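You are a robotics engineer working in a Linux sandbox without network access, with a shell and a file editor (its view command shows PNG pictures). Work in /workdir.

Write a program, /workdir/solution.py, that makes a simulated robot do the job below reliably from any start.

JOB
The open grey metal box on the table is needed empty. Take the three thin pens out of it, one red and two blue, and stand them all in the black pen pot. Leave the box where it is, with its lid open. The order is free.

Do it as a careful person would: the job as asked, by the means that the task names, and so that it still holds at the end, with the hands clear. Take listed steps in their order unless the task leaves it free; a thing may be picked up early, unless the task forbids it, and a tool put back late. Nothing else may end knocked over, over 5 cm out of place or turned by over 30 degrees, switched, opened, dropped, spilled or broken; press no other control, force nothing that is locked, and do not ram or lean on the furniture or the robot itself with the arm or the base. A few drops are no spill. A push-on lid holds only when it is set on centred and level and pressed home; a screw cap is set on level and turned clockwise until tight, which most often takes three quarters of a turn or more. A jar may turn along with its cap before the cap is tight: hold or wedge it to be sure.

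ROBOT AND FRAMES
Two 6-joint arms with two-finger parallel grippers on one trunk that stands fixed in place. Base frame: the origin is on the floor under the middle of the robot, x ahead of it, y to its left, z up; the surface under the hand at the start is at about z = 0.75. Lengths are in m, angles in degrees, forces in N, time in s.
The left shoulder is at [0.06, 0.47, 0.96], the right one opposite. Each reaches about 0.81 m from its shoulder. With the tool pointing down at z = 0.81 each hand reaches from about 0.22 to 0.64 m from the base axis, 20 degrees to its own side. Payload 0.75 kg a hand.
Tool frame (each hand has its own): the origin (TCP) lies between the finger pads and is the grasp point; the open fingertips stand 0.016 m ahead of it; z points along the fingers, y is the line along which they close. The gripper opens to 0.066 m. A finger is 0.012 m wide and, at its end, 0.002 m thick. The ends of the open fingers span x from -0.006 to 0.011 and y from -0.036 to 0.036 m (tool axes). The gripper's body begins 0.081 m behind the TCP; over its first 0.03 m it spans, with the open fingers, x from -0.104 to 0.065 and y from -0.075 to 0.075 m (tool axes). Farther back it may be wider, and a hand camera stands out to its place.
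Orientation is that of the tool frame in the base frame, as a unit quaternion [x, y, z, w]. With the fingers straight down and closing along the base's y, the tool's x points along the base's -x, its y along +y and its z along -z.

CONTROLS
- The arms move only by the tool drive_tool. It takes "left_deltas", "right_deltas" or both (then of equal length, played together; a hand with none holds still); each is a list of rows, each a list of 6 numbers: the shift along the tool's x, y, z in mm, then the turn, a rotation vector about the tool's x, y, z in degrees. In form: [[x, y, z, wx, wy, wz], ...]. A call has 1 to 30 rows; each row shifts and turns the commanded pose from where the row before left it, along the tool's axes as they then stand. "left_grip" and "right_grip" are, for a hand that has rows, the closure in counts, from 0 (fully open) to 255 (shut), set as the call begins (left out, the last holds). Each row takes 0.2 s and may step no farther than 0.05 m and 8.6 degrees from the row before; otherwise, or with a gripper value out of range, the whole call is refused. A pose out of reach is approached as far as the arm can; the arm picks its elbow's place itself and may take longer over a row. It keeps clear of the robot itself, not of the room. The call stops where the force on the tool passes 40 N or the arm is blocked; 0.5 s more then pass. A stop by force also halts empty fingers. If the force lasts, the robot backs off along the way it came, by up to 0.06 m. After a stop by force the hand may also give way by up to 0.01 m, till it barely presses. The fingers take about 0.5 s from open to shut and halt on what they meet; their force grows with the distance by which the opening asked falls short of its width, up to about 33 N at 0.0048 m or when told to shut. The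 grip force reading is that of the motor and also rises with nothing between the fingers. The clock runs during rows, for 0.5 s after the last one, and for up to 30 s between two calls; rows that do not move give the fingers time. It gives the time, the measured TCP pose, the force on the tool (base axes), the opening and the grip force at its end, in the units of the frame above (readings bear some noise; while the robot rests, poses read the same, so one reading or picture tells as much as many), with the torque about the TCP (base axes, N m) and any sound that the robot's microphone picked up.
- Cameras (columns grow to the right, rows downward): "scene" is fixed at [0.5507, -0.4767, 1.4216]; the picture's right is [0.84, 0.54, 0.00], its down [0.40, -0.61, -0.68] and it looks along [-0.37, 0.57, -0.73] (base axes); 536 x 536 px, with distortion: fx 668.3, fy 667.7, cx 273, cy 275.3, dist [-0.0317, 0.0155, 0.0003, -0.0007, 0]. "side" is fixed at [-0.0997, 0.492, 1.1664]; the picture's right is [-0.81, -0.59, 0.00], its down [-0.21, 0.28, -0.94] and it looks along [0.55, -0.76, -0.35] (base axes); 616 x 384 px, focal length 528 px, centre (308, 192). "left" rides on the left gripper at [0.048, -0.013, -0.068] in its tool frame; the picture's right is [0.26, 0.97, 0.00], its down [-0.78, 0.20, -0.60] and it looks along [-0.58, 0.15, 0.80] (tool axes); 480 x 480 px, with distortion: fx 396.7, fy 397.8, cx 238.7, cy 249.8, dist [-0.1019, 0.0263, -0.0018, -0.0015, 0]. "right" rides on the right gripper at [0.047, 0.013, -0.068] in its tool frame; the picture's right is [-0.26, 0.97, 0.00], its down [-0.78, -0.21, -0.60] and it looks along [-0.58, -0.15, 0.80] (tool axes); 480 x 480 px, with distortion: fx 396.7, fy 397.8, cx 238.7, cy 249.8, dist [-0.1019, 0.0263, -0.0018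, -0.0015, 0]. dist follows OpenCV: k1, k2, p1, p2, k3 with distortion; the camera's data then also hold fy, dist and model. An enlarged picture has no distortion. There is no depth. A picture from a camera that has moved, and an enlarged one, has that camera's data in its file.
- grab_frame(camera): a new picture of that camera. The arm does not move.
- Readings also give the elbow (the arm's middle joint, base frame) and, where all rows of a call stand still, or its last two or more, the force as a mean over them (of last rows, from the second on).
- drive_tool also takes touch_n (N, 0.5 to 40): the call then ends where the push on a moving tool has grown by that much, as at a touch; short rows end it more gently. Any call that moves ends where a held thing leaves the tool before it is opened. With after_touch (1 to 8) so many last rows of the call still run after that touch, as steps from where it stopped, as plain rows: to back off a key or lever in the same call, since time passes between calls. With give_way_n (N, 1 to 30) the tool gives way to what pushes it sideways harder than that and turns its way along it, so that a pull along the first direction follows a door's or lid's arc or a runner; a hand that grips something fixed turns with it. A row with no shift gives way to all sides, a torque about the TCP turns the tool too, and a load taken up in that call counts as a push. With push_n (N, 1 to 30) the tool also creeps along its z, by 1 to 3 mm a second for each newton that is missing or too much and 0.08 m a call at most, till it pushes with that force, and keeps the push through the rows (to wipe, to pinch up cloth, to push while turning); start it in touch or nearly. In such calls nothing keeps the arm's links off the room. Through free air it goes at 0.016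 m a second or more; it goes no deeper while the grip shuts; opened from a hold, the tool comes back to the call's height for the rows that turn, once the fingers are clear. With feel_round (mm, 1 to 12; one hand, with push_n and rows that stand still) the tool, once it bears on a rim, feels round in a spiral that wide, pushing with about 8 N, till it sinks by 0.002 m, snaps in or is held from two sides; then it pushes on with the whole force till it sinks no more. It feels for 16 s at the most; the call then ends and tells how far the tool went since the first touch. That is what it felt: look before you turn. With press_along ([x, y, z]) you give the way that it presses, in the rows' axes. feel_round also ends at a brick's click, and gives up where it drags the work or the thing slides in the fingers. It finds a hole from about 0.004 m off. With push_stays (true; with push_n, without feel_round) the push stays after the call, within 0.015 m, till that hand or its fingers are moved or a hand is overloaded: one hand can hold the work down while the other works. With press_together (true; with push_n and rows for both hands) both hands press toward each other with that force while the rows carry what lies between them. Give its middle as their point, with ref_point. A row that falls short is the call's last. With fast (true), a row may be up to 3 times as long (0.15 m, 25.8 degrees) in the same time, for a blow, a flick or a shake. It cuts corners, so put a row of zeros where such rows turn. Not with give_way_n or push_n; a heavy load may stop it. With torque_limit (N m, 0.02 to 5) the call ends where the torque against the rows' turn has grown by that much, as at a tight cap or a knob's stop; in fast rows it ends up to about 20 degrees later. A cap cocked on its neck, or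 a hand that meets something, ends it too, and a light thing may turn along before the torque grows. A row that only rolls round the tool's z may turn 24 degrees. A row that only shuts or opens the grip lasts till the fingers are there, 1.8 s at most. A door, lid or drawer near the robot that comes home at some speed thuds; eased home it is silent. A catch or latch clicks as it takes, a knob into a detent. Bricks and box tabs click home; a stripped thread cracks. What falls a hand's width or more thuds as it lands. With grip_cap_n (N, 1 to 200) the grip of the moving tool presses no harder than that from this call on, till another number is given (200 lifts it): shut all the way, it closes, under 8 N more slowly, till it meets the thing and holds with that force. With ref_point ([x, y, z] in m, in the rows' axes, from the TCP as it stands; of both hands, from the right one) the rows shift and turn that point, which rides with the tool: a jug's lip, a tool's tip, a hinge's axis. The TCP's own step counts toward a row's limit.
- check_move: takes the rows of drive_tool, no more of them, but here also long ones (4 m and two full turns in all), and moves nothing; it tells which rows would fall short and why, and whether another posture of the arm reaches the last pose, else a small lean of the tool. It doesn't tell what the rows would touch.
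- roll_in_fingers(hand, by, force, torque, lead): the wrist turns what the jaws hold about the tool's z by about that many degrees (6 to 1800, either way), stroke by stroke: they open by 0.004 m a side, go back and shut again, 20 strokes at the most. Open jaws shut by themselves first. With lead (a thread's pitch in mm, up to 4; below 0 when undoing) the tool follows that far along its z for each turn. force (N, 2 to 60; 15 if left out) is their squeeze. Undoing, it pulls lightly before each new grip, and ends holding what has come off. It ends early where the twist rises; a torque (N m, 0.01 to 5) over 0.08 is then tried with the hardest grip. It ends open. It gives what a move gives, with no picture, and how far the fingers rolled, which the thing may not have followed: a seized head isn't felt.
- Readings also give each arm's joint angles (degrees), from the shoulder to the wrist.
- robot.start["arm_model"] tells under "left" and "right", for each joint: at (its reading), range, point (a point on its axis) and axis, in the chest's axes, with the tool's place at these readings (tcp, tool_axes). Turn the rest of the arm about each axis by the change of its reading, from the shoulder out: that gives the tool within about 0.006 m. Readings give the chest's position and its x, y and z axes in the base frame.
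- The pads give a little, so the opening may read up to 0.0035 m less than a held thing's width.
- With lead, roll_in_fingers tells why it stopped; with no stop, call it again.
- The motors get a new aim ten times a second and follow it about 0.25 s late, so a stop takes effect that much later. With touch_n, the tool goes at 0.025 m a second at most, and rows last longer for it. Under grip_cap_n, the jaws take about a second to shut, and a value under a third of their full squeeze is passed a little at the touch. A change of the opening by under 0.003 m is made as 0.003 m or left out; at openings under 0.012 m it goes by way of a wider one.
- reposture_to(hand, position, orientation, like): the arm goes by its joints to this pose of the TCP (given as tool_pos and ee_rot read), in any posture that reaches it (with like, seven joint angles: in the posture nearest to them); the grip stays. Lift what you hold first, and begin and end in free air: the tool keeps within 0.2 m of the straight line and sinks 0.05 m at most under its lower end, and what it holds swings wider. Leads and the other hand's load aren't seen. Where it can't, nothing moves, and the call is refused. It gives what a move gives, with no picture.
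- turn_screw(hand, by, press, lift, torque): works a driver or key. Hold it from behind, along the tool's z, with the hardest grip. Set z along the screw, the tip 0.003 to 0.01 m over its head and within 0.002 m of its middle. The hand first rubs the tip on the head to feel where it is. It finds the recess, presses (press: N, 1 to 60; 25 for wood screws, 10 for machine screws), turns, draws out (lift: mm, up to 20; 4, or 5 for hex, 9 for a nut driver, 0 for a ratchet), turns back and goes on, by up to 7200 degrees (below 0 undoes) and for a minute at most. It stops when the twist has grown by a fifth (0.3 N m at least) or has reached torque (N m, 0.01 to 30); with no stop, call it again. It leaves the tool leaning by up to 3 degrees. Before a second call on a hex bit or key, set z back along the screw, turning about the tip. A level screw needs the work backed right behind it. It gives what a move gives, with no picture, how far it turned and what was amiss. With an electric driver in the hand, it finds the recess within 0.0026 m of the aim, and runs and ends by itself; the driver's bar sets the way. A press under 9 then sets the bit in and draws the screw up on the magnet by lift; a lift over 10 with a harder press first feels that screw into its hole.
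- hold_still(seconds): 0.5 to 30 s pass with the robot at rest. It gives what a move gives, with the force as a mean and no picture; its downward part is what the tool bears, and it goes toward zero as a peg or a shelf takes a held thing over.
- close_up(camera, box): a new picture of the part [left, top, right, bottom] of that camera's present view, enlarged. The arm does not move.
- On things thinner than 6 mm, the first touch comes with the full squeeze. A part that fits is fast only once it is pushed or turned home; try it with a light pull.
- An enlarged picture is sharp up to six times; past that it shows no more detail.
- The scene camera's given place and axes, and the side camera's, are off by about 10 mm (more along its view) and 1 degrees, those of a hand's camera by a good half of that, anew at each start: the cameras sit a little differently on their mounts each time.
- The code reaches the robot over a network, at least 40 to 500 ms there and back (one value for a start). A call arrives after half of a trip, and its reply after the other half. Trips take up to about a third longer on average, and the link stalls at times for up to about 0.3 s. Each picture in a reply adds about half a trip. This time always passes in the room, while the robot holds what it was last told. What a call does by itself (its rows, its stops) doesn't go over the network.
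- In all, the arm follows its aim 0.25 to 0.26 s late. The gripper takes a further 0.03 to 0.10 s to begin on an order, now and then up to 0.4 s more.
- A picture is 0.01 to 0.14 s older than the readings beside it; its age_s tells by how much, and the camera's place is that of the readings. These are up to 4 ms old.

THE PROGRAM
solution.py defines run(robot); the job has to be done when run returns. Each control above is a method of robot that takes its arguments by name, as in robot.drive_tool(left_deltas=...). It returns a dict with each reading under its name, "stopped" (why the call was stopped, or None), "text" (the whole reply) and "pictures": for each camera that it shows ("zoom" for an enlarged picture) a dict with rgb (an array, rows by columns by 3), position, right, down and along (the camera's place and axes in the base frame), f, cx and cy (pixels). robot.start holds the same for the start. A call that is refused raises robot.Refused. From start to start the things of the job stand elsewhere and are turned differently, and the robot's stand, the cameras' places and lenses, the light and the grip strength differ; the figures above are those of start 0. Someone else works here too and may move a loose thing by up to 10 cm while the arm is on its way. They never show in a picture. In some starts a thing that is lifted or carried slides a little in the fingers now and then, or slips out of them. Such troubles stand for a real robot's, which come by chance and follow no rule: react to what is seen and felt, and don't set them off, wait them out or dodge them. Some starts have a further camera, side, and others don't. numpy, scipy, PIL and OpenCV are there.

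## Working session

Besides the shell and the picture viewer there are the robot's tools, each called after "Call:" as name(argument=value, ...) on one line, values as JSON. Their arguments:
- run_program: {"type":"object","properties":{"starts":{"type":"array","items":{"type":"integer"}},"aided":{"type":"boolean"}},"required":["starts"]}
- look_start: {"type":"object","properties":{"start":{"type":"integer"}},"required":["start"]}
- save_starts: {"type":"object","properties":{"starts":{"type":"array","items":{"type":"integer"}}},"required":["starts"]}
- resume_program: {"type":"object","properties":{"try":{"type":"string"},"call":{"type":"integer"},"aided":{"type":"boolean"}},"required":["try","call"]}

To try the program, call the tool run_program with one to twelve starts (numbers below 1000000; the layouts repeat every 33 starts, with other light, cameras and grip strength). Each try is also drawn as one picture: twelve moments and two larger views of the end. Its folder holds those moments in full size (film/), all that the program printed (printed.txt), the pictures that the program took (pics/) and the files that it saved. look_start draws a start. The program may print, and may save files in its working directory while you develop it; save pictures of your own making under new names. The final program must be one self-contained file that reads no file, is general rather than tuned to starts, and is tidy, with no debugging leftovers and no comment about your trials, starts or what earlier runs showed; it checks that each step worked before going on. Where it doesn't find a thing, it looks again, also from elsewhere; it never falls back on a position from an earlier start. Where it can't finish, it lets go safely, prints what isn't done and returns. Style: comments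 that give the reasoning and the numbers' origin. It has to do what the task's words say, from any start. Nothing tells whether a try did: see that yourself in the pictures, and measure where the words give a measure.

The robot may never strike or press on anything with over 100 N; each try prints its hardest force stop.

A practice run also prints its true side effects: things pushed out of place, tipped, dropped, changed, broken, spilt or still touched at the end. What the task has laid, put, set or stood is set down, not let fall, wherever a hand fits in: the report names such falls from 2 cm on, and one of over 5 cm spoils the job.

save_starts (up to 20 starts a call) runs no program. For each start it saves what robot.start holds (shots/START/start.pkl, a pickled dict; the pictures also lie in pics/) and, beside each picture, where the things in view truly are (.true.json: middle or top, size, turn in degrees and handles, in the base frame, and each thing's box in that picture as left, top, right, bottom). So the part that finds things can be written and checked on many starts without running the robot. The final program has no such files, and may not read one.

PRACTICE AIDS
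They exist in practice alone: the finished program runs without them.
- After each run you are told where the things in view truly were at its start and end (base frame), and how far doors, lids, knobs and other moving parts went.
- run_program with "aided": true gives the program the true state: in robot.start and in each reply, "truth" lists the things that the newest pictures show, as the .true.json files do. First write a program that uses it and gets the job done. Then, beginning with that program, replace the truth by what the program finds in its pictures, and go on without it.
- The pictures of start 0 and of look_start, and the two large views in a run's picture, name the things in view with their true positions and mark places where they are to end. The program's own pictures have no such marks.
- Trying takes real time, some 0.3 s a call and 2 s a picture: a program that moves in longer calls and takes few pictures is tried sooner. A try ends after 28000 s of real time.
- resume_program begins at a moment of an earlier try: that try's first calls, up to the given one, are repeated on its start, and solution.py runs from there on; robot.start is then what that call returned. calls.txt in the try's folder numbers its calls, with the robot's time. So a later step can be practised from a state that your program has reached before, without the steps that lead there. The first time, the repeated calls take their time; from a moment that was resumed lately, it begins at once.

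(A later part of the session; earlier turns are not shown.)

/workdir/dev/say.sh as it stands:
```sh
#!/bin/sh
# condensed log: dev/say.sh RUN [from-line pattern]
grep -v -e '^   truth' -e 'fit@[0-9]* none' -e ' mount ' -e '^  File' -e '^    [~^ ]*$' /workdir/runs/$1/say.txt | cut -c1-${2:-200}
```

Call:
run_program(starts=[1,4,0,6], aided=true)

```text
start 1: the program ran to its end; ended at 227 s after 110 calls; force stops 0; side effects: none; picture: runs/012_start1/film.png
truly, at the start (base frame, m): pen middle [0.45, 0.02, 0.759], turned 0.0 degrees; pen pot top [0.475, -0.155, 0.754], turned -8.0 degrees; pen middle [0.45, 0.07, 0.759], turned 0.0 degrees; pen middle [0.45, 0.12, 0.759], turned 0.0 degrees; cash box hook middle [0.359, 0.159, 0.782], turned to 70.0 degrees (shut 0.0, open 70.0); pen pot middle [0.475, -0.155, 0.799], turned -8.0 degrees; cash box lid middle [0.58, 0.07, 0.883], turned to 105.0 degrees (shut 0.0, open 105.0); cash box middle [0.452, 0.07, 0.776], turned -90.0 degrees
truly, at the end (base frame, m): pen middle [0.48, -0.156, 0.813], turned -160.0 degrees; pen pot top [0.475, -0.155, 0.754], turned -8.0 degrees; pen middle [0.467, -0.16, 0.813], turned 87.0 degrees; pen middle [0.458, -0.159, 0.815], turned 87.0 degrees; cash box hook middle [0.359, 0.159, 0.782], turned to 70.0 degrees (shut 0.0, open 70.0)
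truly, parts that move: cash box hook turns from 0 (shut) to 70 (open) degrees: 70 at the start, 70 to 70 on the way, 70 at the end; cash box lid turns from 0 (shut) to 105 (open) degrees: 105 at the start, 105 to 105 on the way, 105 at the end
calls 110 clock 223 real 257

start 4: the program ran to its end; ended at 432 s after 194 calls; force stops 0; side effects: none; picture: runs/012_start4/film.png
truly, at the start (base frame, m): pen middle [0.45, -0.043, 0.759], turned 0.0 degrees; pen pot top [0.35, -0.262, 0.754], turned -89.0 degrees; pen middle [0.45, 0.007, 0.759], turned 0.0 degrees; pen middle [0.45, 0.057, 0.759], turned 0.0 degrees; pen pot middle [0.35, -0.262, 0.799], turned -89.0 degrees; cash box hook middle [0.359, 0.096, 0.782], turned to 70.0 degrees (shut 0.0, open 70.0); cash box lid middle [0.58, 0.007, 0.883], turned to 105.0 degrees (shut 0.0, open 105.0); cash box middle [0.452, 0.007, 0.776], turned -90.0 degrees; small flat parcel middle [0.626, -0.345, 0.761], turned -108.0 degrees; long flat parcel middle [0.686, -0.357, 0.814], turned -54.0 degrees; red basket middle [0.71, -0.41, 0.81], turned -90.0 degrees
truly, at the end (base frame, m): pen middle [0.345, -0.258, 0.812], turned -42.0 degrees; pen pot top [0.35, -0.262, 0.754], turned -89.0 degrees; pen middle [0.354, -0.25, 0.813], turned -47.0 degrees; pen middle [0.353, -0.271, 0.813], turned 167.0 degrees; pen pot middle [0.35, -0.262, 0.799], turned -89.0 degrees
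truly, parts that move: cash box hook turns from 0 (shut) to 70 (open) degrees: 70 at the start, 70 to 70 on the way, 70 at the end; cash box lid turns from 0 (shut) to 105 (open) degrees: 105 at the start, 105 to 105 on the way, 105 at the end
calls 194 clock 428 real 445 ['81:there is no pen in the right hand', '97:there is no pen in the right hand', '113:there is no pen in the right hand', '129:there is no pen in the right hand']

start 0: the program ran to its end; ended at 224 s after 110 calls; force stops 0; side effects: none; picture: runs/012_start0/film.png
truly, at the start (base frame, m): pen middle [0.4, 0.0, 0.759], turned 0.0 degrees; pen pot top [0.377, -0.154, 0.754], turned -100.0 degrees; pen middle [0.4, 0.05, 0.759], turned 0.0 degrees; pen middle [0.4, 0.1, 0.759], turned 0.0 degrees; cash box hook middle [0.309, 0.139, 0.782], turned to 70.0 degrees (shut 0.0, open 70.0); pen pot middle [0.377, -0.154, 0.799], turned -100.0 degrees; cash box lid middle [0.53, 0.05, 0.883], turned to 105.0 degrees (shut 0.0, open 105.0); cash box middle [0.402, 0.05, 0.776], turned -90.0 degrees; left drawer of the table middle [0.498, 0.26, 0.655], slid to 0.0 (shut 0.0, open 0.31); right drawer of the table middle [0.498, -0.34, 0.655], slid to 0.0 (shut 0.0, open 0.31)
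truly, at the end (base frame, m): pen middle [0.365, -0.156, 0.813], turned -59.0 degrees; pen pot top [0.377, -0.154, 0.754], turned -100.0 degrees; pen middle [0.384, -0.166, 0.814], turned 56.0 degrees; pen middle [0.377, -0.159, 0.813], turned 55.0 degrees
truly, parts that move: cash box hook turns from 0 (shut) to 70 (open) degrees: 70 at the start, 70 to 70 on the way, 70 at the end; cash box lid turns from 0 (shut) to 105 (open) degrees: 105 at the start, 105 to 105 on the way, 105 at the end; left drawer of the table slides from 0 (shut) to 310 (open) mm: 0 at the start, 0 to 0 on the way, 0 at the end; right drawer of the table slides from 0 (shut) to 310 (open) mm: 0 at the start, 0 to 0 on the way, 0 at the end
calls 110 clock 220 real 258

start 6: the program ran to its end; ended at 349 s after 178 calls; force stops 0; side effects: none; picture: runs/012_start6/film.png
truly, at the start (base frame, m): pen middle [0.496, 0.0, 0.759], turned 0.0 degrees; pen pot top [0.471, -0.235, 0.754], turned 134.0 degrees; pen middle [0.496, 0.05, 0.759], turned 0.0 degrees; pen middle [0.496, 0.1, 0.759], turned 0.0 degrees; cash box hook middle [0.405, 0.139, 0.782], turned to 70.0 degrees (shut 0.0, open 70.0); pen pot middle [0.471, -0.235, 0.799], turned 134.0 degrees; cash box middle [0.498, 0.05, 0.776], turned -90.0 degrees; cash box lid middle [0.626, 0.05, 0.883], turned to 105.0 degrees (shut 0.0, open 105.0)
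truly, at the end (base frame, m): pen middle [0.474, -0.231, 0.813], turned -101.0 degrees; pen pot top [0.471, -0.235, 0.754], turned 134.0 degrees; pen middle [0.608, -0.315, 0.756], turned -133.0 degrees; pen middle [0.468, -0.244, 0.812], turned 123.0 degrees; pen pot middle [0.471, -0.235, 0.799], turned 134.0 degrees
truly, parts that move: cash box hook turns from 0 (shut) to 70 (open) degrees: 70 at the start, 70 to 70 on the way, 70 at the end; cash box lid turns from 0 (shut) to 105 (open) degrees: 105 at the start, 105 to 105 on the way, 105 at the end
calls 178 clock 311 real 416 ['65:the right arm was stopped: stopped in row 3 (right hand): th', '81:the left arm was stopped: stopped in row 5 (left hand): the ', '121:the right arm was stopped: stopped in row 7 (right hand): th', '158:no hand can take a pen', '162:no hand can take a pen', '166:no hand can take a pen', '170:no hand can take a pen', '174:no hand can take a pen', '178:no hand can take a pen']
```

```bash
cd /workdir && dev/say.sh 012_start6 190 | grep -v -e 'fit@' -e plan_pick | sed -n '/^\[[0-9]* t=[0-9]*\] pick/,$p' | sed -e 's/ dq \[[^]]*\]//' -e 's/ lead \[[^]]*\]//' | head -150
```

```text
[15 t=28] pick 
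   CHOSE right pen 1 blue [496.1  10.  759.   -0.   -0.   -0.3] [ 15.6 -36.5  10.5]
   go@16 left n9 p [ 298.4  404.3 1175. ] err [ 0.4  2.7 -0.6] q [ 17 -26 103 -42 101  81] F [0.6, -2.4, 2.9] gap 0.06
   gap@17 left 0.066 -> 0.066
   gap@18 right 0.032 -> 0.0319
   go@20 right n36 p [425.8 -13.3 895.2] err [ 1.4  1.6 -0.7] q [54 39 66 -8 58 59] F [-10.8, -16.7, 0.0] gap 0.0319
   go@22 right n5 p [443.6 -14.  829.7] err [-0.7  0.6 -0.1] q [51 46 64 -5 53 56] F [-13.8, -15.3, 2.6] gap 0.0319
   go@24 right n3 p [454.2  -8.5 789.9] err [-1.5 -0.9 -0. ] q [51 52 60 -5 51 56] F [-14.6, -16.7, 4.1] gap 0.0319
   go@25 right n2 p [462.1  -1.8 774.5] err [1.6 2.7 6.6] q [50 55 57 -5 50 56] F [-13.8, -15.0, 8.6] gap 0.0322
   go@26 right n1 p [463.   -0.6 774.6] err [0.9 1.2 0.1] q [50 56 57 -5 50 56] F [-15.0, -18.1, 4.6] gap 0.0319
   LOWERED short 6.7
   gap@27 right 0 -> 0.0087
   go@28 right n6 p [458.5  -6.9 837.1] err [ -2.   -2.5 -15.8] q [50 50 55 -4 60 55] F [0.4, -0.6, -8.5] gap 0.0087
[28 t=63] put_away 
   plan_stand [-121.9   19.1    1.5   -1.4  -17.6] cost 0.43
[29 t=63] stand 
   go@30 right n24 p [ 476.5 -217.6 1008.2] err [0.6 1.2 2.5] q [ 19   4 113  68  33  90] F [-8.1, -1.4, 1.2] gap 0.00
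   WATCHED pen [ 477.1 -210.9  965. ] pot [ 472.  -230.4]
   plan_stand [-108.4   19.1    2.2    4.1  -17.5] cost 0.44
   go@35 right n5 p [ 478.1 -225.3 1014. ] err [-0.7 -0.4  0.9] q [ 13   8 108  68  50  81] F [-14.1, -1.5, -1.0] gap 
   go@36 right n5 p [ 480.  -227.5  947. ] err [0.3 1.2 1.1] q [ 13  15 113  79  46  64] F [-0.5, 0.2, 5.2] gap 0.0087
   go@37 right n2 p [ 480.6 -227.9  926.9] err [0.8 1.7 1.3] q [ 13  17 114  82  46  60] F [2.4, -1.0, 5.0] gap 0.0087
   go@38 right n2 p [ 481.1 -229.1  906.8] err [1.  1.7 1.2] q [ 13  20 115  85  46  56] F [1.9, -0.6, 4.8] gap 0.0087
   go@39 right n2 p [ 480.9 -230.2  887.1] err [0.5 1.7 1.6] q [ 13  22 115  88  45  51] F [2.2, 1.5, 5.5] gap 0.0087
   go@40 right n2 p [ 481.  -231.3  864. ] err [0.3 1.9 0.5] q [ 12  26 116  92  45  45] F [2.9, 0.4, 5.1] gap 0.0087
   go@41 right n1 p [ 481.1 -231.3  863.9] err [ 0.1  0.  -0.1] q [ 12  26 116  92  45  45] F [-0.7, -0.9, 4.5] gap 0.0087
   LOWERED short 0.5
   gap@42 right 0.024 -> 0.0245
   go@43 right n8 p [ 450.4 -314.7  934.3] err [0.2 1.6 8.3] q [ -1  10 123  78  55  53] F [11.2, 0.1, -7.3] gap 0.024
   gap@44 right 0.066 -> 0.0657
   INPOT 1 of 1 [('blue', array([ 476.5, -226.2,  811.5]), 35, -100)]
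[45 t=86] pick 
   CHOSE right pen 0 red [499.2  52.4 759.1  -0.   -0.   -0.2] [ 19.2 -34.4  17.4]
   gap@46 right 0.032 -> 0.0319
   go@47 right n24 p [421.1  11.7 888.8] err [ 0.3  0.1 -1. ] q [55 38 70 -9 48 63] F [-9.9, -17.2, 1.6] gap 0.0319
   go@49 right n5 p [441.5  27.4 824.3] err [-0.9  1.6 -0.3] q [54 48 63 -6 44 62] F [-13.1, -17.6, 3.0] gap 0.0319
   go@51 right n3 p [457.   37.8 787.2] err [-0.1 -0.6  0.6] q [53 56 55 -6 44 62] F [-13.7, -17.1, 3.7] gap 0.0319
   go@52 right n2 p [464.8  46.5 776.1] err [ 1.8  3.  10.7] q [53 60 50 -6 45 62] F [-16.3, -20.3, 11.0] gap 0.0319
   go@53 right n1 p [466.6  46.2 776.1] err [ 1.8 -0.3  0. ] q [53 60 50 -6 45 61] F [-4.9, -5.7, 4.9] gap 0.0319
   LOWERED short 10.7
   gap@54 right 0 -> 0.0084
   go@55 right n5 p [463.7  41.2 840. ] err [  0.7  -2.3 -10.4] q [53 54 48 -5 54 60] F [-1.1, 0.3, -8.8] gap 0.0084
[55 t=107] put_away 
   plan_stand [191.2   8.2   6.2 -20.6  -9.9] cost 1.75
[56 t=107] stand 
   go@58 right n43 p [ 459.9 -226.7 1002.4] err [ 0.4  0.6 -0.2] q [ 44   1 123 -90  32 -79] F [-9.8, -6.1, 0.1] gap 0
   WATCHED pen [ 472.4 -220.7  967.7] pot [ 472.2 -233.4]
   plan_stand [176.2   6.3   0.4 -22.    1. ] cost 1.52
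   go@63 right n6 p [ 456.8 -239.8 1009. ] err [ 1.  -0.4  1. ] q [ 48   3 120 -84  46 -69] F [-7.0, -10.4, -0.6] gap 
   go@64 right n5 p [ 452.5 -236.8  943.2] err [1.6 2.1 2.4] q [ 49  11 125 -96  47 -51] F [3.0, -0.3, 5.8] gap 0.0084
   STOPPED stopped in row 3 (right hand): the held thing left the tool; the commanded pose is now the measured one
   go@65 right n2 p [ 450.7 -235.9  923. ] err [1.3 2.6 2.4] q [ 50  14 125 -99  47 -45] F [-0.6, -1.4, 0.6] gap 0.0
[65] TROUBLE the right arm was stopped: stopped in row 3 (right hand): the held thing left the tool; the commanded pose is now the measured one
[65 t=125] recover 
   gap@66 right 0.032 -> 0.0319
   go@67 right n7 p [ 448.8 -235.8 1030.1] err [-1.9  0.1  7.1] q [ 50   0 119 -81  47 -72] F [0.8, 0.9, -9.8] gap 0.0
[67 t=129] survey 
   go@68 right n26 p [ 270.1 -405.6 1159.3] err [-3.3 -0.7  3.2] q [  8 -35 104  10  93 -28] F [9.0, 5.2, 8.1] gap 0.0
   gap@69 right 0.066 -> 0.066
   PENS [('pen 0', 'blue', array([499.2, 100. , 759.1,  -0. ,  -0. ,  -0.1]))]
[70 t=138] pick 
   CHOSE left pen 0 blue [499.2 100.  759.1  -0.   -0.   -0.1] [ -0.3 -38.5  -8.8]
   gap@71 left 0.032 -> 0.0319
   go@73 left n31 p [471.5 118.4 904.9] err [ 5.6 -3.3  5.6] q [-38  36  66  -7  71 -36] F [-17.0, 13.6, -3.1] gap 0.0
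   go@75 left n6 p [466.2 106.3 832.9] err [ 5.4 -4.   6.7] q [-40  41  72  -5  60 -39] F [4.5, -2.7, 5.6] gap 0.0319
   go@77 left n4 p [459.6 104.9 783.7] err [-1.6  2.2 -1.4] q [-41  46  73  -4  56 -39] F [-4.3, 4.8, 4.0] gap 0.0319
   go@78 left n2 p [463.   96.9 770.6] err [ 1.9 -3.   8.2] q [-41  48  71  -5  54 -39] F [-14.0, 12.8, 11.1] gap 0.03
   go@79 left n1 p [464.7  93.6 772. ] err [ 1.7 -3.3  1.4] q [-42  49  69  -5  55 -39] F [-14.7, 13.6, 2.9] gap 0.031
   LOWERED short 9.6
   gap@80 left 0 -> 0.0115
   STOPPED stopped in row 5 (left hand): the held thing left the tool; the commanded pose is now the measured one
   go@81 left n6 p [460.5  98.1 820.8] err [ -0.6  -1.8 -26.6] q [-42  44  68  -4  63 -40] F [-1.8, 1.9, 0.0] gap 0.0
[81] TROUBLE the left arm was stopped: stopped in row 5 (left hand): the held thing left the tool; the commanded pose is now the measured one
[81 t=162] recover 
   gap@82 left 0.032 -> 0.0319
   go@83 left n7 p [459.5  99.4 908. ] err [ -1.1   1.3 -12.8] q [-42  39  60  -4  77 -41] F [-1.4, 2.0, -7.8] gap 0.0
[83 t=165] survey 
   go@85 left n35 p [ 242.   404.3 1142.4] err [-8.7  2.4 -1.9] q [ 26 -40 119 -45 102  86] F [9.5, 0.1, 6.2] gap 0.03
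   gap@86 left 0.066 -> 0.066
   PENS [('pen 0', 'blue', array([490.8,  97.1, 759.1,  -0. ,  -0. ,  -1.3]))]
[87 t=176] pick 
   CHOSE left pen 0 blue [490.8  97.1 759.1  -0.   -0.   -1.3] [17.7 14.  -0.5]
   gap@88 left 0.032 -> 0.0319
   go@90 left n36 p [462.3  98.  898.2] err [-2.4 -1.   1.2] q [-47  34  74  14  61 -52] F [-13.0, 13.9, -0.4] gap 0.0
   go@92 left n5 p [482.   92.5 827.7] err [ 0.  -1.7  0.6] q [-47  42  74  19  51 -55] F [-9.4, 9.9, 3.9] gap 0.0319
   go@94 left n3 p [493.7  92.9 787.6] err [-1.3  0.7 -0.9] q [-46  47  71  19  48 -56] F [-14.2, 12.8, 3.1] gap 0.031
   go@95 left n2 p [501.5  88.1 773.3] err [ 1.1 -3.8  7. ] q [-46  50  69  20  47 -56] F [-15.1, 13.6, 9.8] gap 0.032
   go@96 left n1 p [503.3  86.3 773.4] err [ 1.8 -1.8  0.1] q [-46  51  68  19  48 -56] F [-15.0, 15.9, 3.6] gap 0.031
   LOWERED short 7.1
   gap@97 left 0 -> 0.0093
   go@98 left n6 p [500.4  92.6 839.1] err [ -0.    0.7 -12.2] q [-45  44  67  17  56 -52] F [-0.3, 1.1, -8.2] gap 0.0
[98 t=201] put_away 
   plan_stand [-207.4   20.    10.   -26.     7.2] cost 130.33
[99 t=201] lay_down 
   go@100 left n19 p [524.3  99.3 851.3] err [-1.5 -1.5 -2. ] q [ -43   52   49   13   73 -107] F [-10.3, 6.9, 2.2] ga
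   go@101 left n4 p [523.8 100.2 789.7] err [ 0.1  1.3 -2.4] q [ -43   55   54   16   63 -111] F [-10.2, 9.8, 3.7] gap
   go@102 left n1 p [524.1 100.  775.7] err [ 0.3  1.1 -0.4] q [ -43   57   54   16   62 -112] F [-6.4, 6.6, 4.7] gap 
   go@103 left n1 p [525.1  98.8 772.9] err [ 1.3 -0.1  3.7] q [ -43   57   54   16   61 -112] F [4.3, -4.2, 6.6] gap 
   go@104 left n1 p [526.1  98.2 773. ] err [ 2.3 -0.7 10.8] q [ -43   57   54   17   61 -112] F [-3.9, 4.0, 12.5] gap
   go@105 left n1 p [526.1  98.1 773.1] err [ 0.  -0.1  0.1] q [ -43   57   54   17   61 -112] F [-6.0, 7.5, 5.8] gap 
   LOWERED short 24.9
   gap@106 left 0.032 -> 0.0316
   go@107 left n9 p [495.4  90.2 900.1] err [2.2 0.4 1.9] q [ -46   44   54   15   75 -111] F [-2.0, 2.5, -7.5] gap 0.
[107 t=217] survey 
   go@109 left n49 p [ 239.2  408.1 1177.1] err [-1.7  4.9  1.4] q [ 26 -38 110 -44 107  81] F [1.8, -1.3, 5.3] gap 0.
   gap@110 left 0.066 -> 0.066
   PENS [('pen 0', 'blue', array([519.3,  85.4, 759. ,  -0. ,   0.1,  60.8]))]
[111 t=230] pick 
   CHOSE right pen 0 blue [519.3  85.4 759.   -0.    0.1  60.8] [ 34.6 -45.6  -1.1]
   gap@112 right 0.032 -> 0.0319
   go@113 right n19 p [454.9 -21.  875.2] err [-1.2  1.5 -5.4] q [ 46  35  81  14  32 -25] F [-10.9, -12.5, 1.9] gap 0
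   go@115 right n5 p [481.3  11.7 824.3] err [1.5 2.1 2.1] q [ 46  47  69  16  31 -25] F [-14.5, -15.3, 2.7] gap 0.031
   go@117 right n3 p [492.5  29.5 787.5] err [ 0.1 -0.4  0.3] q [ 47  55  60  14  33 -23] F [-16.1, -17.5, 3.6] gap 0.
   go@118 right n2 p [500.9  40.7 773.3] err [3.3 2.  6. ] q [ 47  60  54  14  33 -22] F [-15.8, -18.3, 8.6] gap 0.031
   go@119 right n1 p [503.2  43.5 774.5] err [2.3 2.8 1.2] q [ 47  60  53  14  33 -22] F [-17.1, -18.4, 5.3] gap 0.031
   LOWERED short 7.2
   gap@120 right 0 -> 0.0118
   STOPPED stopped in row 7 (right hand): the held thing left the tool; the commanded pose is now the measured one
   go@121 right n6 p [496.3  36.8 823.8] err [ -1.2  -1.9 -28.5] q [ 47  55  52  11  42 -19] F [-13.3, -14.6, -0.6] gap 0.0
[121] TROUBLE the right arm was stopped: stopped in row 7 (right hand): the held thing left the tool; the commanded pose is now the measured one
[121 t=249] recover 
   gap@122 right 0.032 -> 0.0319
   go@123 right n7 p [494.5  33.9 899.9] err [ -2.1  -3.  -24.1] q [ 47  51  44   9  56 -16] F [-0.8, 0.7, -9.2] gap 0
[123 t=253] survey 
   go@124 right n22 p [ 263.7 -409.8 1156.7] err [-9.7 -4.8  0.8] q [  6 -37 106  12  93 -30] F [9.2, 3.0, 7.3] gap 0.
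   gap@125 right 0.066 -> 0.066
   PENS [('pen 0', 'blue', array([519.1,  73.2, 759. ,  -0. ,   0.1,  61.1]))]
[126 t=260] pick 
   CHOSE right pen 0 blue [519.1  73.2 759.   -0.    0.1  61.1] [ 27.2 -50.   -7.9]
   gap@127 right 0.032 -> 0.0319
   go@128 right n20 p [454.2 -15.5 904.5] err [ 5.3  1.4 16.4] q [ 50  34  75  -3  40 -11] F [-10.9, -14.8, 0.4] gap 0
   go@130 right n6 p [473.9   5.6 824.3] err [-0.2  1.  -0.5] q [ 49  48  65   0  40 -13] F [-15.4, -16.2, 1.3] gap 0.
   go@132 right n3 p [488.2  19.1 788. ] err [ 0.4  0.7 -0.3] q [ 49  56  57   0  40 -13] F [-16.4, -18.7, 3.2] gap 0.
   go@133 right n2 p [497.3  28.  774.6] err [3.6 3.5 7.2] q [ 49  60  51   0  41 -13] F [-16.5, -19.0, 9.4] gap 0.031
   go@134 right n1 p [499.6  30.8 775.8] err [2.3 2.8 1.2] q [ 49  60  50   0  41 -13] F [2.6, 4.2, 2.4] gap 0.0319
   LOWERED short 8.4
   gap@135 right 0 -> 0.0084
   go@136 right n6 p [491.   19.9 833.1] err [ -2.7  -4.6 -19.3] q [ 49  54  51   0  50 -12] F [-0.8, -1.6, -8.4] gap 
[136 t=280] put_away 
   plan_stand [-250.4   15.    -3.1  -17.9    9.9] cost 0.25
[137 t=280] stand 
   go@138 right n19 p [ 458.3 -248.3 1027.5] err [-3.3  0.9  0.6] q [ 46  29  67 -44 103 -64] F [-0.3, 2.6, 4.9] gap 0
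   WATCHED pen [ 465.5 -250.5  982. ] pot [ 470.2 -234.8]
   plan_stand [-249.3   14.2   -2.2  -19.3    7.9] cost 0.24
   go@142 right n1 p [ 456.9 -247.1 1018.8] err [-2.2 -2.1  1.4] q [ 46  30  67 -43 103 -66] F [-13.3, -15.2, -5.1] ga
   go@143 right n5 p [ 454.5 -241.8  945.1] err [-0.3  1.4 -5.3] q [ 47  34  75 -41  95 -57] F [2.3, 2.7, 5.2] gap 0.0
   go@144 right n1 p [ 453.6 -242.3  924.8] err [ 0.1  0.4 -5.8] q [ 47  35  77 -41  92 -55] F [2.4, 1.5, 4.2] gap 0.0
   go@145 right n1 p [ 451.9 -242.1  904.9] err [-0.4  0.1 -5.8] q [ 47  36  79 -41  90 -53] F [2.5, 1.8, 5.1] gap 0.0
   go@146 right n1 p [ 450.8 -240.6  884.3] err [-0.2  1.1 -6.4] q [ 47  38  79 -41  88 -51] F [2.9, 2.3, 5.0] gap 0.0
   go@147 right n2 p [ 452.5 -241.3  868.3] err [ 2.9 -0.2 -0.4] q [ 47  40  80 -42  87 -49] F [1.7, 1.4, 9.5] gap 0.0
```

View /workdir/runs/012_start6/film.png

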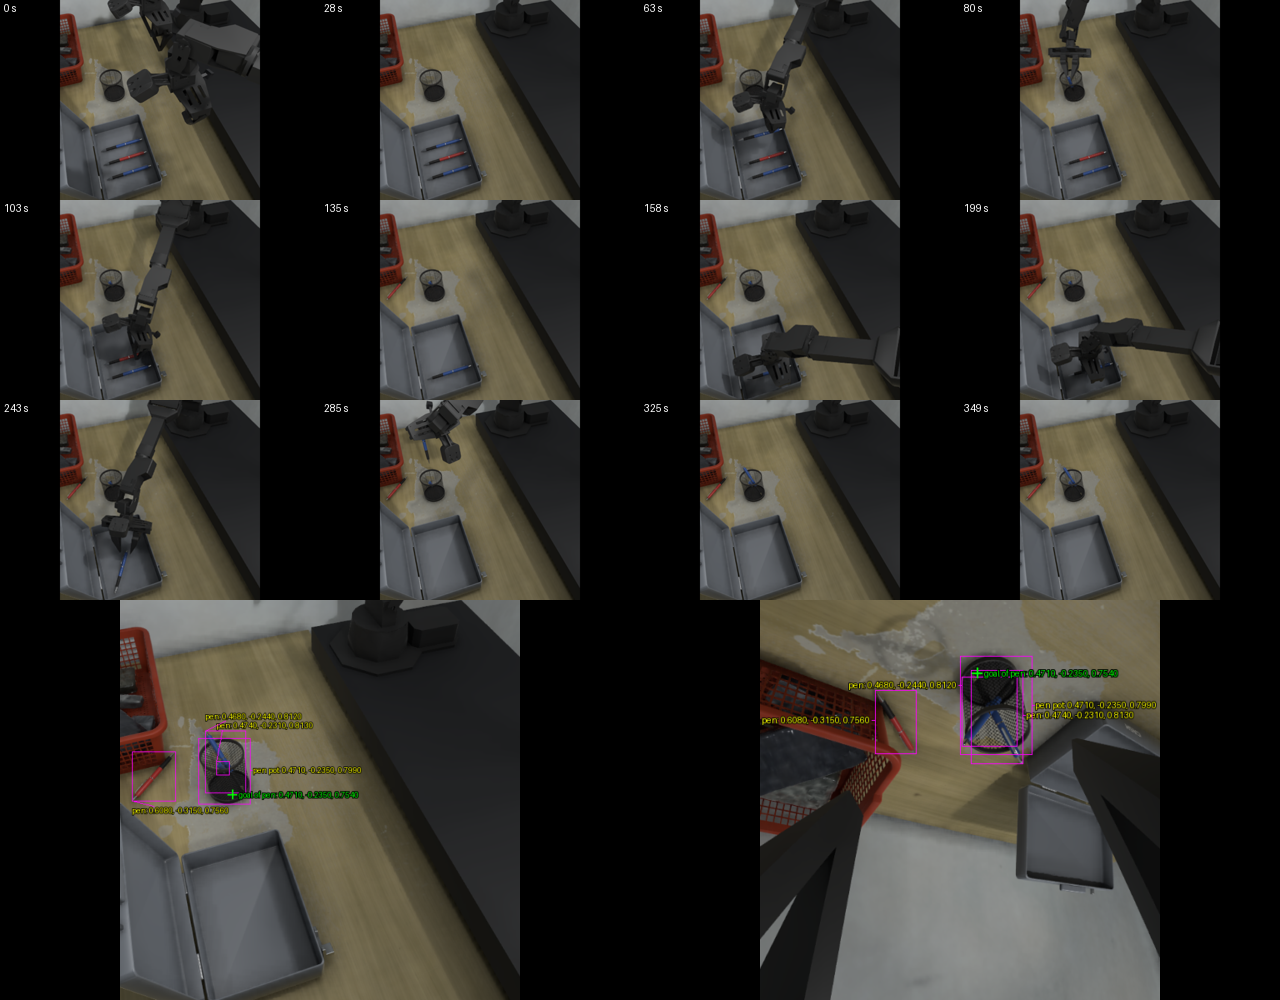

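```bash
cd /workdir; wc -l dev/src/*; cat dev/build.sh; cat dev/src/a_head.py dev/src/c_arm.py
```

```text
  106 dev/src/a_head.py
  338 dev/src/b_vision.py
  136 dev/src/c_arm.py
  270 dev/src/d_plan.py
  521 dev/src/e_job.py
   77 dev/src/z_dev.py
 1448 total
#!/bin/sh
cd /workdir
if [ "$1" = final ]; then cat dev/src/[a-e]_*.py > solution.py; else cat dev/src/[a-e]_*.py dev/src/z_dev.py > solution.py; fi
python -m py_compile solution.py && wc -l solution.py
"""Move the three pens from the open box into the pen pot.

Lengths are in metres and angles in radians. A pose is six numbers: x, y, z, roll,
pitch, yaw. Sizes of things were measured in calibrated pictures of them; where they
stand is always found anew.
"""
import copy
import itertools
from collections import namedtuple

import cv2
import numpy as np
from scipy.ndimage import map_coordinates
from scipy.spatial.transform import Rotation

DEG = np.pi / 180
X, Y, Z = np.eye(3)
TABLE = 0.75

# The box: its origin is on the table under its middle, its x points at the hinge.
BOX_HALF = np.array([0.085, 0.125])
BOX_RIM, BOX_FLOOR, BOX_WALL = 0.053, 0.004, 0.003
HINGE = np.array([0.085, 0.0, BOX_RIM])
LID_UP = np.array([np.sin(15 * DEG), 0.0, np.cos(15 * DEG)])  # it stands open by 105 deg
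LID_BACK = np.cross(Y, LID_UP)
LID_LENGTH, LID_DEPTH, LID_HANDLE = 0.171, 0.025, 0.012

# The pot: its origin is on the table under its middle.
POT_RADIUS, POT_WALL, POT_RIM, POT_FLOOR = 0.040, 0.003, 0.098, 0.004

# A pen: its origin is its middle, its x points at the tip. Marks are places along x.
PEN_RADIUS, PEN_HALF = 0.005, 0.071
BARREL_START, RING, BARREL_END, GRIP_END = -0.061, -0.012, 0.0199, 0.052
PENS = {'red': 1, 'blue': 2}


def unit(v):
    return v / np.linalg.norm(v, axis=-1, keepdims=True)


def turn(axis, angle):
    """Rotation matrices about an axis, for one angle or an array of them."""
    angle = np.asarray(angle, float)[..., None, None]
    cross = np.cross(np.eye(3), axis)
    return np.eye(3) + np.sin(angle) * cross + (1 - np.cos(angle)) * (cross @ cross)


def axes_of(pose):
    return turn(Z, pose[..., 5]) @ turn(Y, pose[..., 4]) @ turn(X, pose[..., 3])


def frame(position, axes):
    """Homogeneous transforms from positions and rotation matrices."""
    result = np.zeros(np.broadcast_shapes(np.shape(position)[:-1], np.shape(axes)[:-2]) + (4, 4))
    result[..., :3, :3], result[..., :3, 3], result[..., 3, 3] = axes, position, 1
    return result


def frame_of(pose):
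    return frame(pose[..., :3], axes_of(pose))


def shifted(frames, shift):
    return frame(frames[..., :3, 3] + shift, frames[..., :3, :3])


def backed_off(tools, distance):
    return shifted(tools, -distance * tools[..., :3, 2])


def carried(frames, points):
    return points @ frames[..., :3, :3].swapaxes(-1, -2) + frames[..., None, :3, 3]


def to_world(pose, points):
    return pose[:3] + points @ axes_of(pose).T


def to_local(pose, points):
    return (points - pose[:3]) @ axes_of(pose)


def block_distance(*spans):
    """Signed distance from a block, given (coordinate, low, high) for each of its axes."""
    excess = [np.maximum(low - value, value - high) for value, low, high in spans]
    return np.sqrt(sum(np.maximum(each, 0) ** 2 for each in excess)) + np.minimum(np.max(excess, 0), 0)


def box_distance(points):
    """Signed distance from the box's walls and lid, for points in the box's frame."""
    x, y, z = np.moveaxis(points, -1, 0)
    outside = np.maximum(abs(x) - BOX_HALF[0], abs(y) - BOX_HALF[1])
    walls = block_distance((outside, -BOX_WALL, 0), (z, -1, BOX_RIM))
    lid = block_distance((points @ LID_BACK - HINGE @ LID_BACK, 0, LID_DEPTH), (y, -BOX_HALF[1], BOX_HALF[1]),
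                         (points @ LID_UP - HINGE @ LID_UP, 0, LID_LENGTH + LID_HANDLE))
    return np.minimum(walls, lid)


def pot_distance(points):
    x, y, z = np.moveaxis(points, -1, 0)
    return block_distance((np.hypot(x, y), POT_RADIUS - POT_WALL, POT_RADIUS), (z, -1, POT_RIM))


def pen_distance(points):
    x, y, z = np.moveaxis(points, -1, 0)
    return np.sqrt(np.maximum(abs(x) - PEN_HALF, 0) ** 2 + y * y + z * z) - PEN_RADIUS


# ---------------------------------------------------------------------------- moving

class Trouble(Exception):
    """A step did not work; the job goes on from a fresh look at the table."""


# Links as in arm_model, with the arm straight up. Joints: waist, shoulder, elbow, roll, pitch, roll.
UPPER_ARM, FOREARM, WRIST_TO_TCP = np.array([0.0596, 0.0, 0.3]), 0.3, 0.2
# Inside the joints' ranges, and away from a straight wrist (where the rolls whirl) and
# a straight elbow (where joint friction reads as a force of 40 N and stops the arm).
JOINT_LOW = np.array([-120, -100, 40, -170, 10, -172]) * DEG
JOINT_HIGH = np.array([120, 66, 170, 170, 123, 172]) * DEG
# How far the command has to lead each joint to overcome its friction, going down and going up.
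# These are typical values; each move corrects them.
FRICTION_LEAD = np.array([[-0.3, -1.8, -0.8, -0.5, -0.5, -0.5], [0.3, 0.9, 0.8, 0.5, 0.5, 0.5]]) * DEG
FULL_GAP = 0.066


class Arm:
    """One arm, steered joint by joint through Cartesian rows. All poses here are as read."""

    def __init__(self, robot, side):
        self.robot, self.side = robot, side
        start = robot.start
        self.shoulder = np.add(start['chest position'], start['arm_model'][side]['point'][1])
        self.leads, self.lead = FRICTION_LEAD.copy(), np.zeros(6)
        self.read(start)
        self.command = self.tool

    def read(self, reply):
        self.tool = frame(np.array(reply[self.side + '_tool_pos']),
                          Rotation.from_quat(reply[self.side + '_ee_rot']).as_matrix())
        self.joints = self.inverse(self.tool)
        self.gap = reply[self.side + '_finger_gap']

    def forward(self, joints):
        """The tool's frames and the elbow's places."""
        waist, shoulder, elbow, roll, pitch, spin = np.moveaxis(joints, -1, 0)
        upper = turn(Z, waist) @ turn(Y, shoulder)
        lower = upper @ turn(Y, elbow)
        axes = lower @ turn(Z, roll) @ turn(Y, pitch) @ turn(Z, spin)
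        bend = self.shoulder + upper @ UPPER_ARM
        return frame(bend + FOREARM * lower[..., 2] + WRIST_TO_TCP * axes[..., 2], axes), bend

    def inverse(self, tools):
        """Joint angles, elbow up. Out of reach, the elbow's angle goes on falling below its range."""
        x, y, z = np.moveaxis(tools[..., :3, 3] - WRIST_TO_TCP * tools[..., :3, 2] - self.shoulder, -1, 0)
        upper, kink = np.linalg.norm(UPPER_ARM), np.arctan2(UPPER_ARM[0], UPPER_ARM[2])
        cosine = (x * x + y * y + z * z - upper ** 2 - FOREARM ** 2) / (2 * upper * FOREARM)
        bend = np.arccos(np.clip(cosine, -1, 1)) - np.maximum(cosine - 1, 0)
        waist = np.arctan2(y, x)
        shoulder = np.arctan2(np.hypot(x, y), z) - kink \
            - np.arctan2(FOREARM * np.sin(bend), upper + FOREARM * np.cos(bend))
        wrist = turn(Y, -shoulder - bend - kink) @ turn(Z, -waist) @ tools[..., :3, :3]
        return np.stack([waist, shoulder, bend + kink, np.arctan2(wrist[..., 1, 2], wrist[..., 0, 2]),
                         np.arccos(np.clip(wrist[..., 2, 2], -1, 1)),
                         np.arctan2(wrist[..., 2, 1], -wrist[..., 2, 0])], -1)

    def follow(self, path, step=0.025, pressing=False):
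        """Go through these joint angles. Returns why the robot stopped early, or None."""
        rows, last, run = [], self.joints, np.zeros(6)
        for goal in path:
            change = goal - last
            run = np.where(run * change < 0, 0, run) + change  # since the joint last turned round
            self.lead = np.select([run < -0.15 * DEG, run > 0.15 * DEG], self.leads, self.lead)
            rows += self.rows_to(self.forward(goal + self.lead)[0], step)
            last = goal
        stopped = self.drive(rows + [[0] * 6])  # the last row lets the soft joints come to rest
        if not stopped and not pressing:
            # A joint that was still sliding at the end shows its present friction.
            self.lead = self.inverse(self.command) - self.joints
            sliding = np.array([run < -1.5 * DEG, run > 1.5 * DEG])
            self.leads = np.where(sliding, FRICTION_LEAD * np.clip(self.lead / FRICTION_LEAD, 0, 3), self.leads)
        return stopped

    def rows_to(self, tool, step):
        """Equal rows from the commanded pose to a new one, well within a row's 8.6 deg."""
        shift = tool[:3, 3] - self.command[:3, 3]
        twist = Rotation.from_matrix(self.command[:3, :3].T @ tool[:3, :3]).as_rotvec()
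        count = int(max(np.linalg.norm(shift) / step, np.linalg.norm(twist) / (8 * DEG))) + 1
        rows = []
        for index in range(count):
            axes = self.command[:3, :3] @ Rotation.from_rotvec(twist * index / count).as_matrix()
            rows.append(np.r_[shift @ axes * 1000 / count, twist / DEG / count].tolist())
        self.command = tool
        return rows

    def drive(self, rows, **options):
        for first in range(0, len(rows), 30):
            reply = self.robot.drive_tool(**{self.side + '_deltas': rows[first:first + 30]}, **options)
            self.read(reply)
            if reply['stopped']:
                self.command, self.lead = self.tool, np.zeros(6)
                return reply['stopped']
        return None

    def set_gap(self, gap):
        # Four still rows cover the fingers' 0.5 s and their late start.
        self.drive([[0] * 6] * 4, **{self.side + '_grip': round(255 * (1 - gap / FULL_GAP))})


def joint_margin(joints):
    return np.minimum(joints - JOINT_LOW, JOINT_HIGH - joints).min(-1)


def hand_spheres(gap):
    """Centres (tool axes) and radii that cover the hand, with room for errors of aim."""
    spheres = []
    for side in (1, -1):
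        front, front_edge, back, back_edge = finger_edges(gap, side)
        for length in (0.0, 0.012, 0.024, 0.036, 0.05, 0.065):
            outer = side * (gap / 2 + 0.002 + min(0.4 * length, 0.019))
            for x, _, z in (front + length * front_edge, back + length * back_edge):
                spheres.append([x, outer, z, 0.003 + 0.05 * length])
    spheres += [[0, y, -0.10, 0.04] for y in (-0.045, 0, 0.045)]  # the fingers' rail
    spheres += [[0.052, 0, -0.085, 0.03], [0, 0, -0.15, 0.05], [0, 0, -0.2, 0.05]]  # camera, motor, wrist
    spheres += [[-0.082, 0, z, 0.042] for z in (-0.105, -0.125)]  # the housing at the hand's back
    return np.array(spheres)


def pen_spheres():
    return np.array([[x, 0, 0, PEN_RADIUS] for x in np.linspace(-PEN_HALF, PEN_HALF, 13)])


def hold_frame(tilt, place):
    """The frame of a pen in the tool's, when taken off a flat surface at this place along it.

    The tool leans by the tilt toward the pen's tip, and its lowest corner touches the surface.
    """
    axes = turn(Y, tilt - np.pi)
    along, up = axes[..., 0], axes[..., 2]
    front, _, back, _ = finger_edges(0.0, 0)
    height = np.minimum(up @ front, up @ back) + PEN_RADIUS
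    return frame(up * height[..., None] + along * (along @ (front + back) / 2 - place)[..., None], axes)
```

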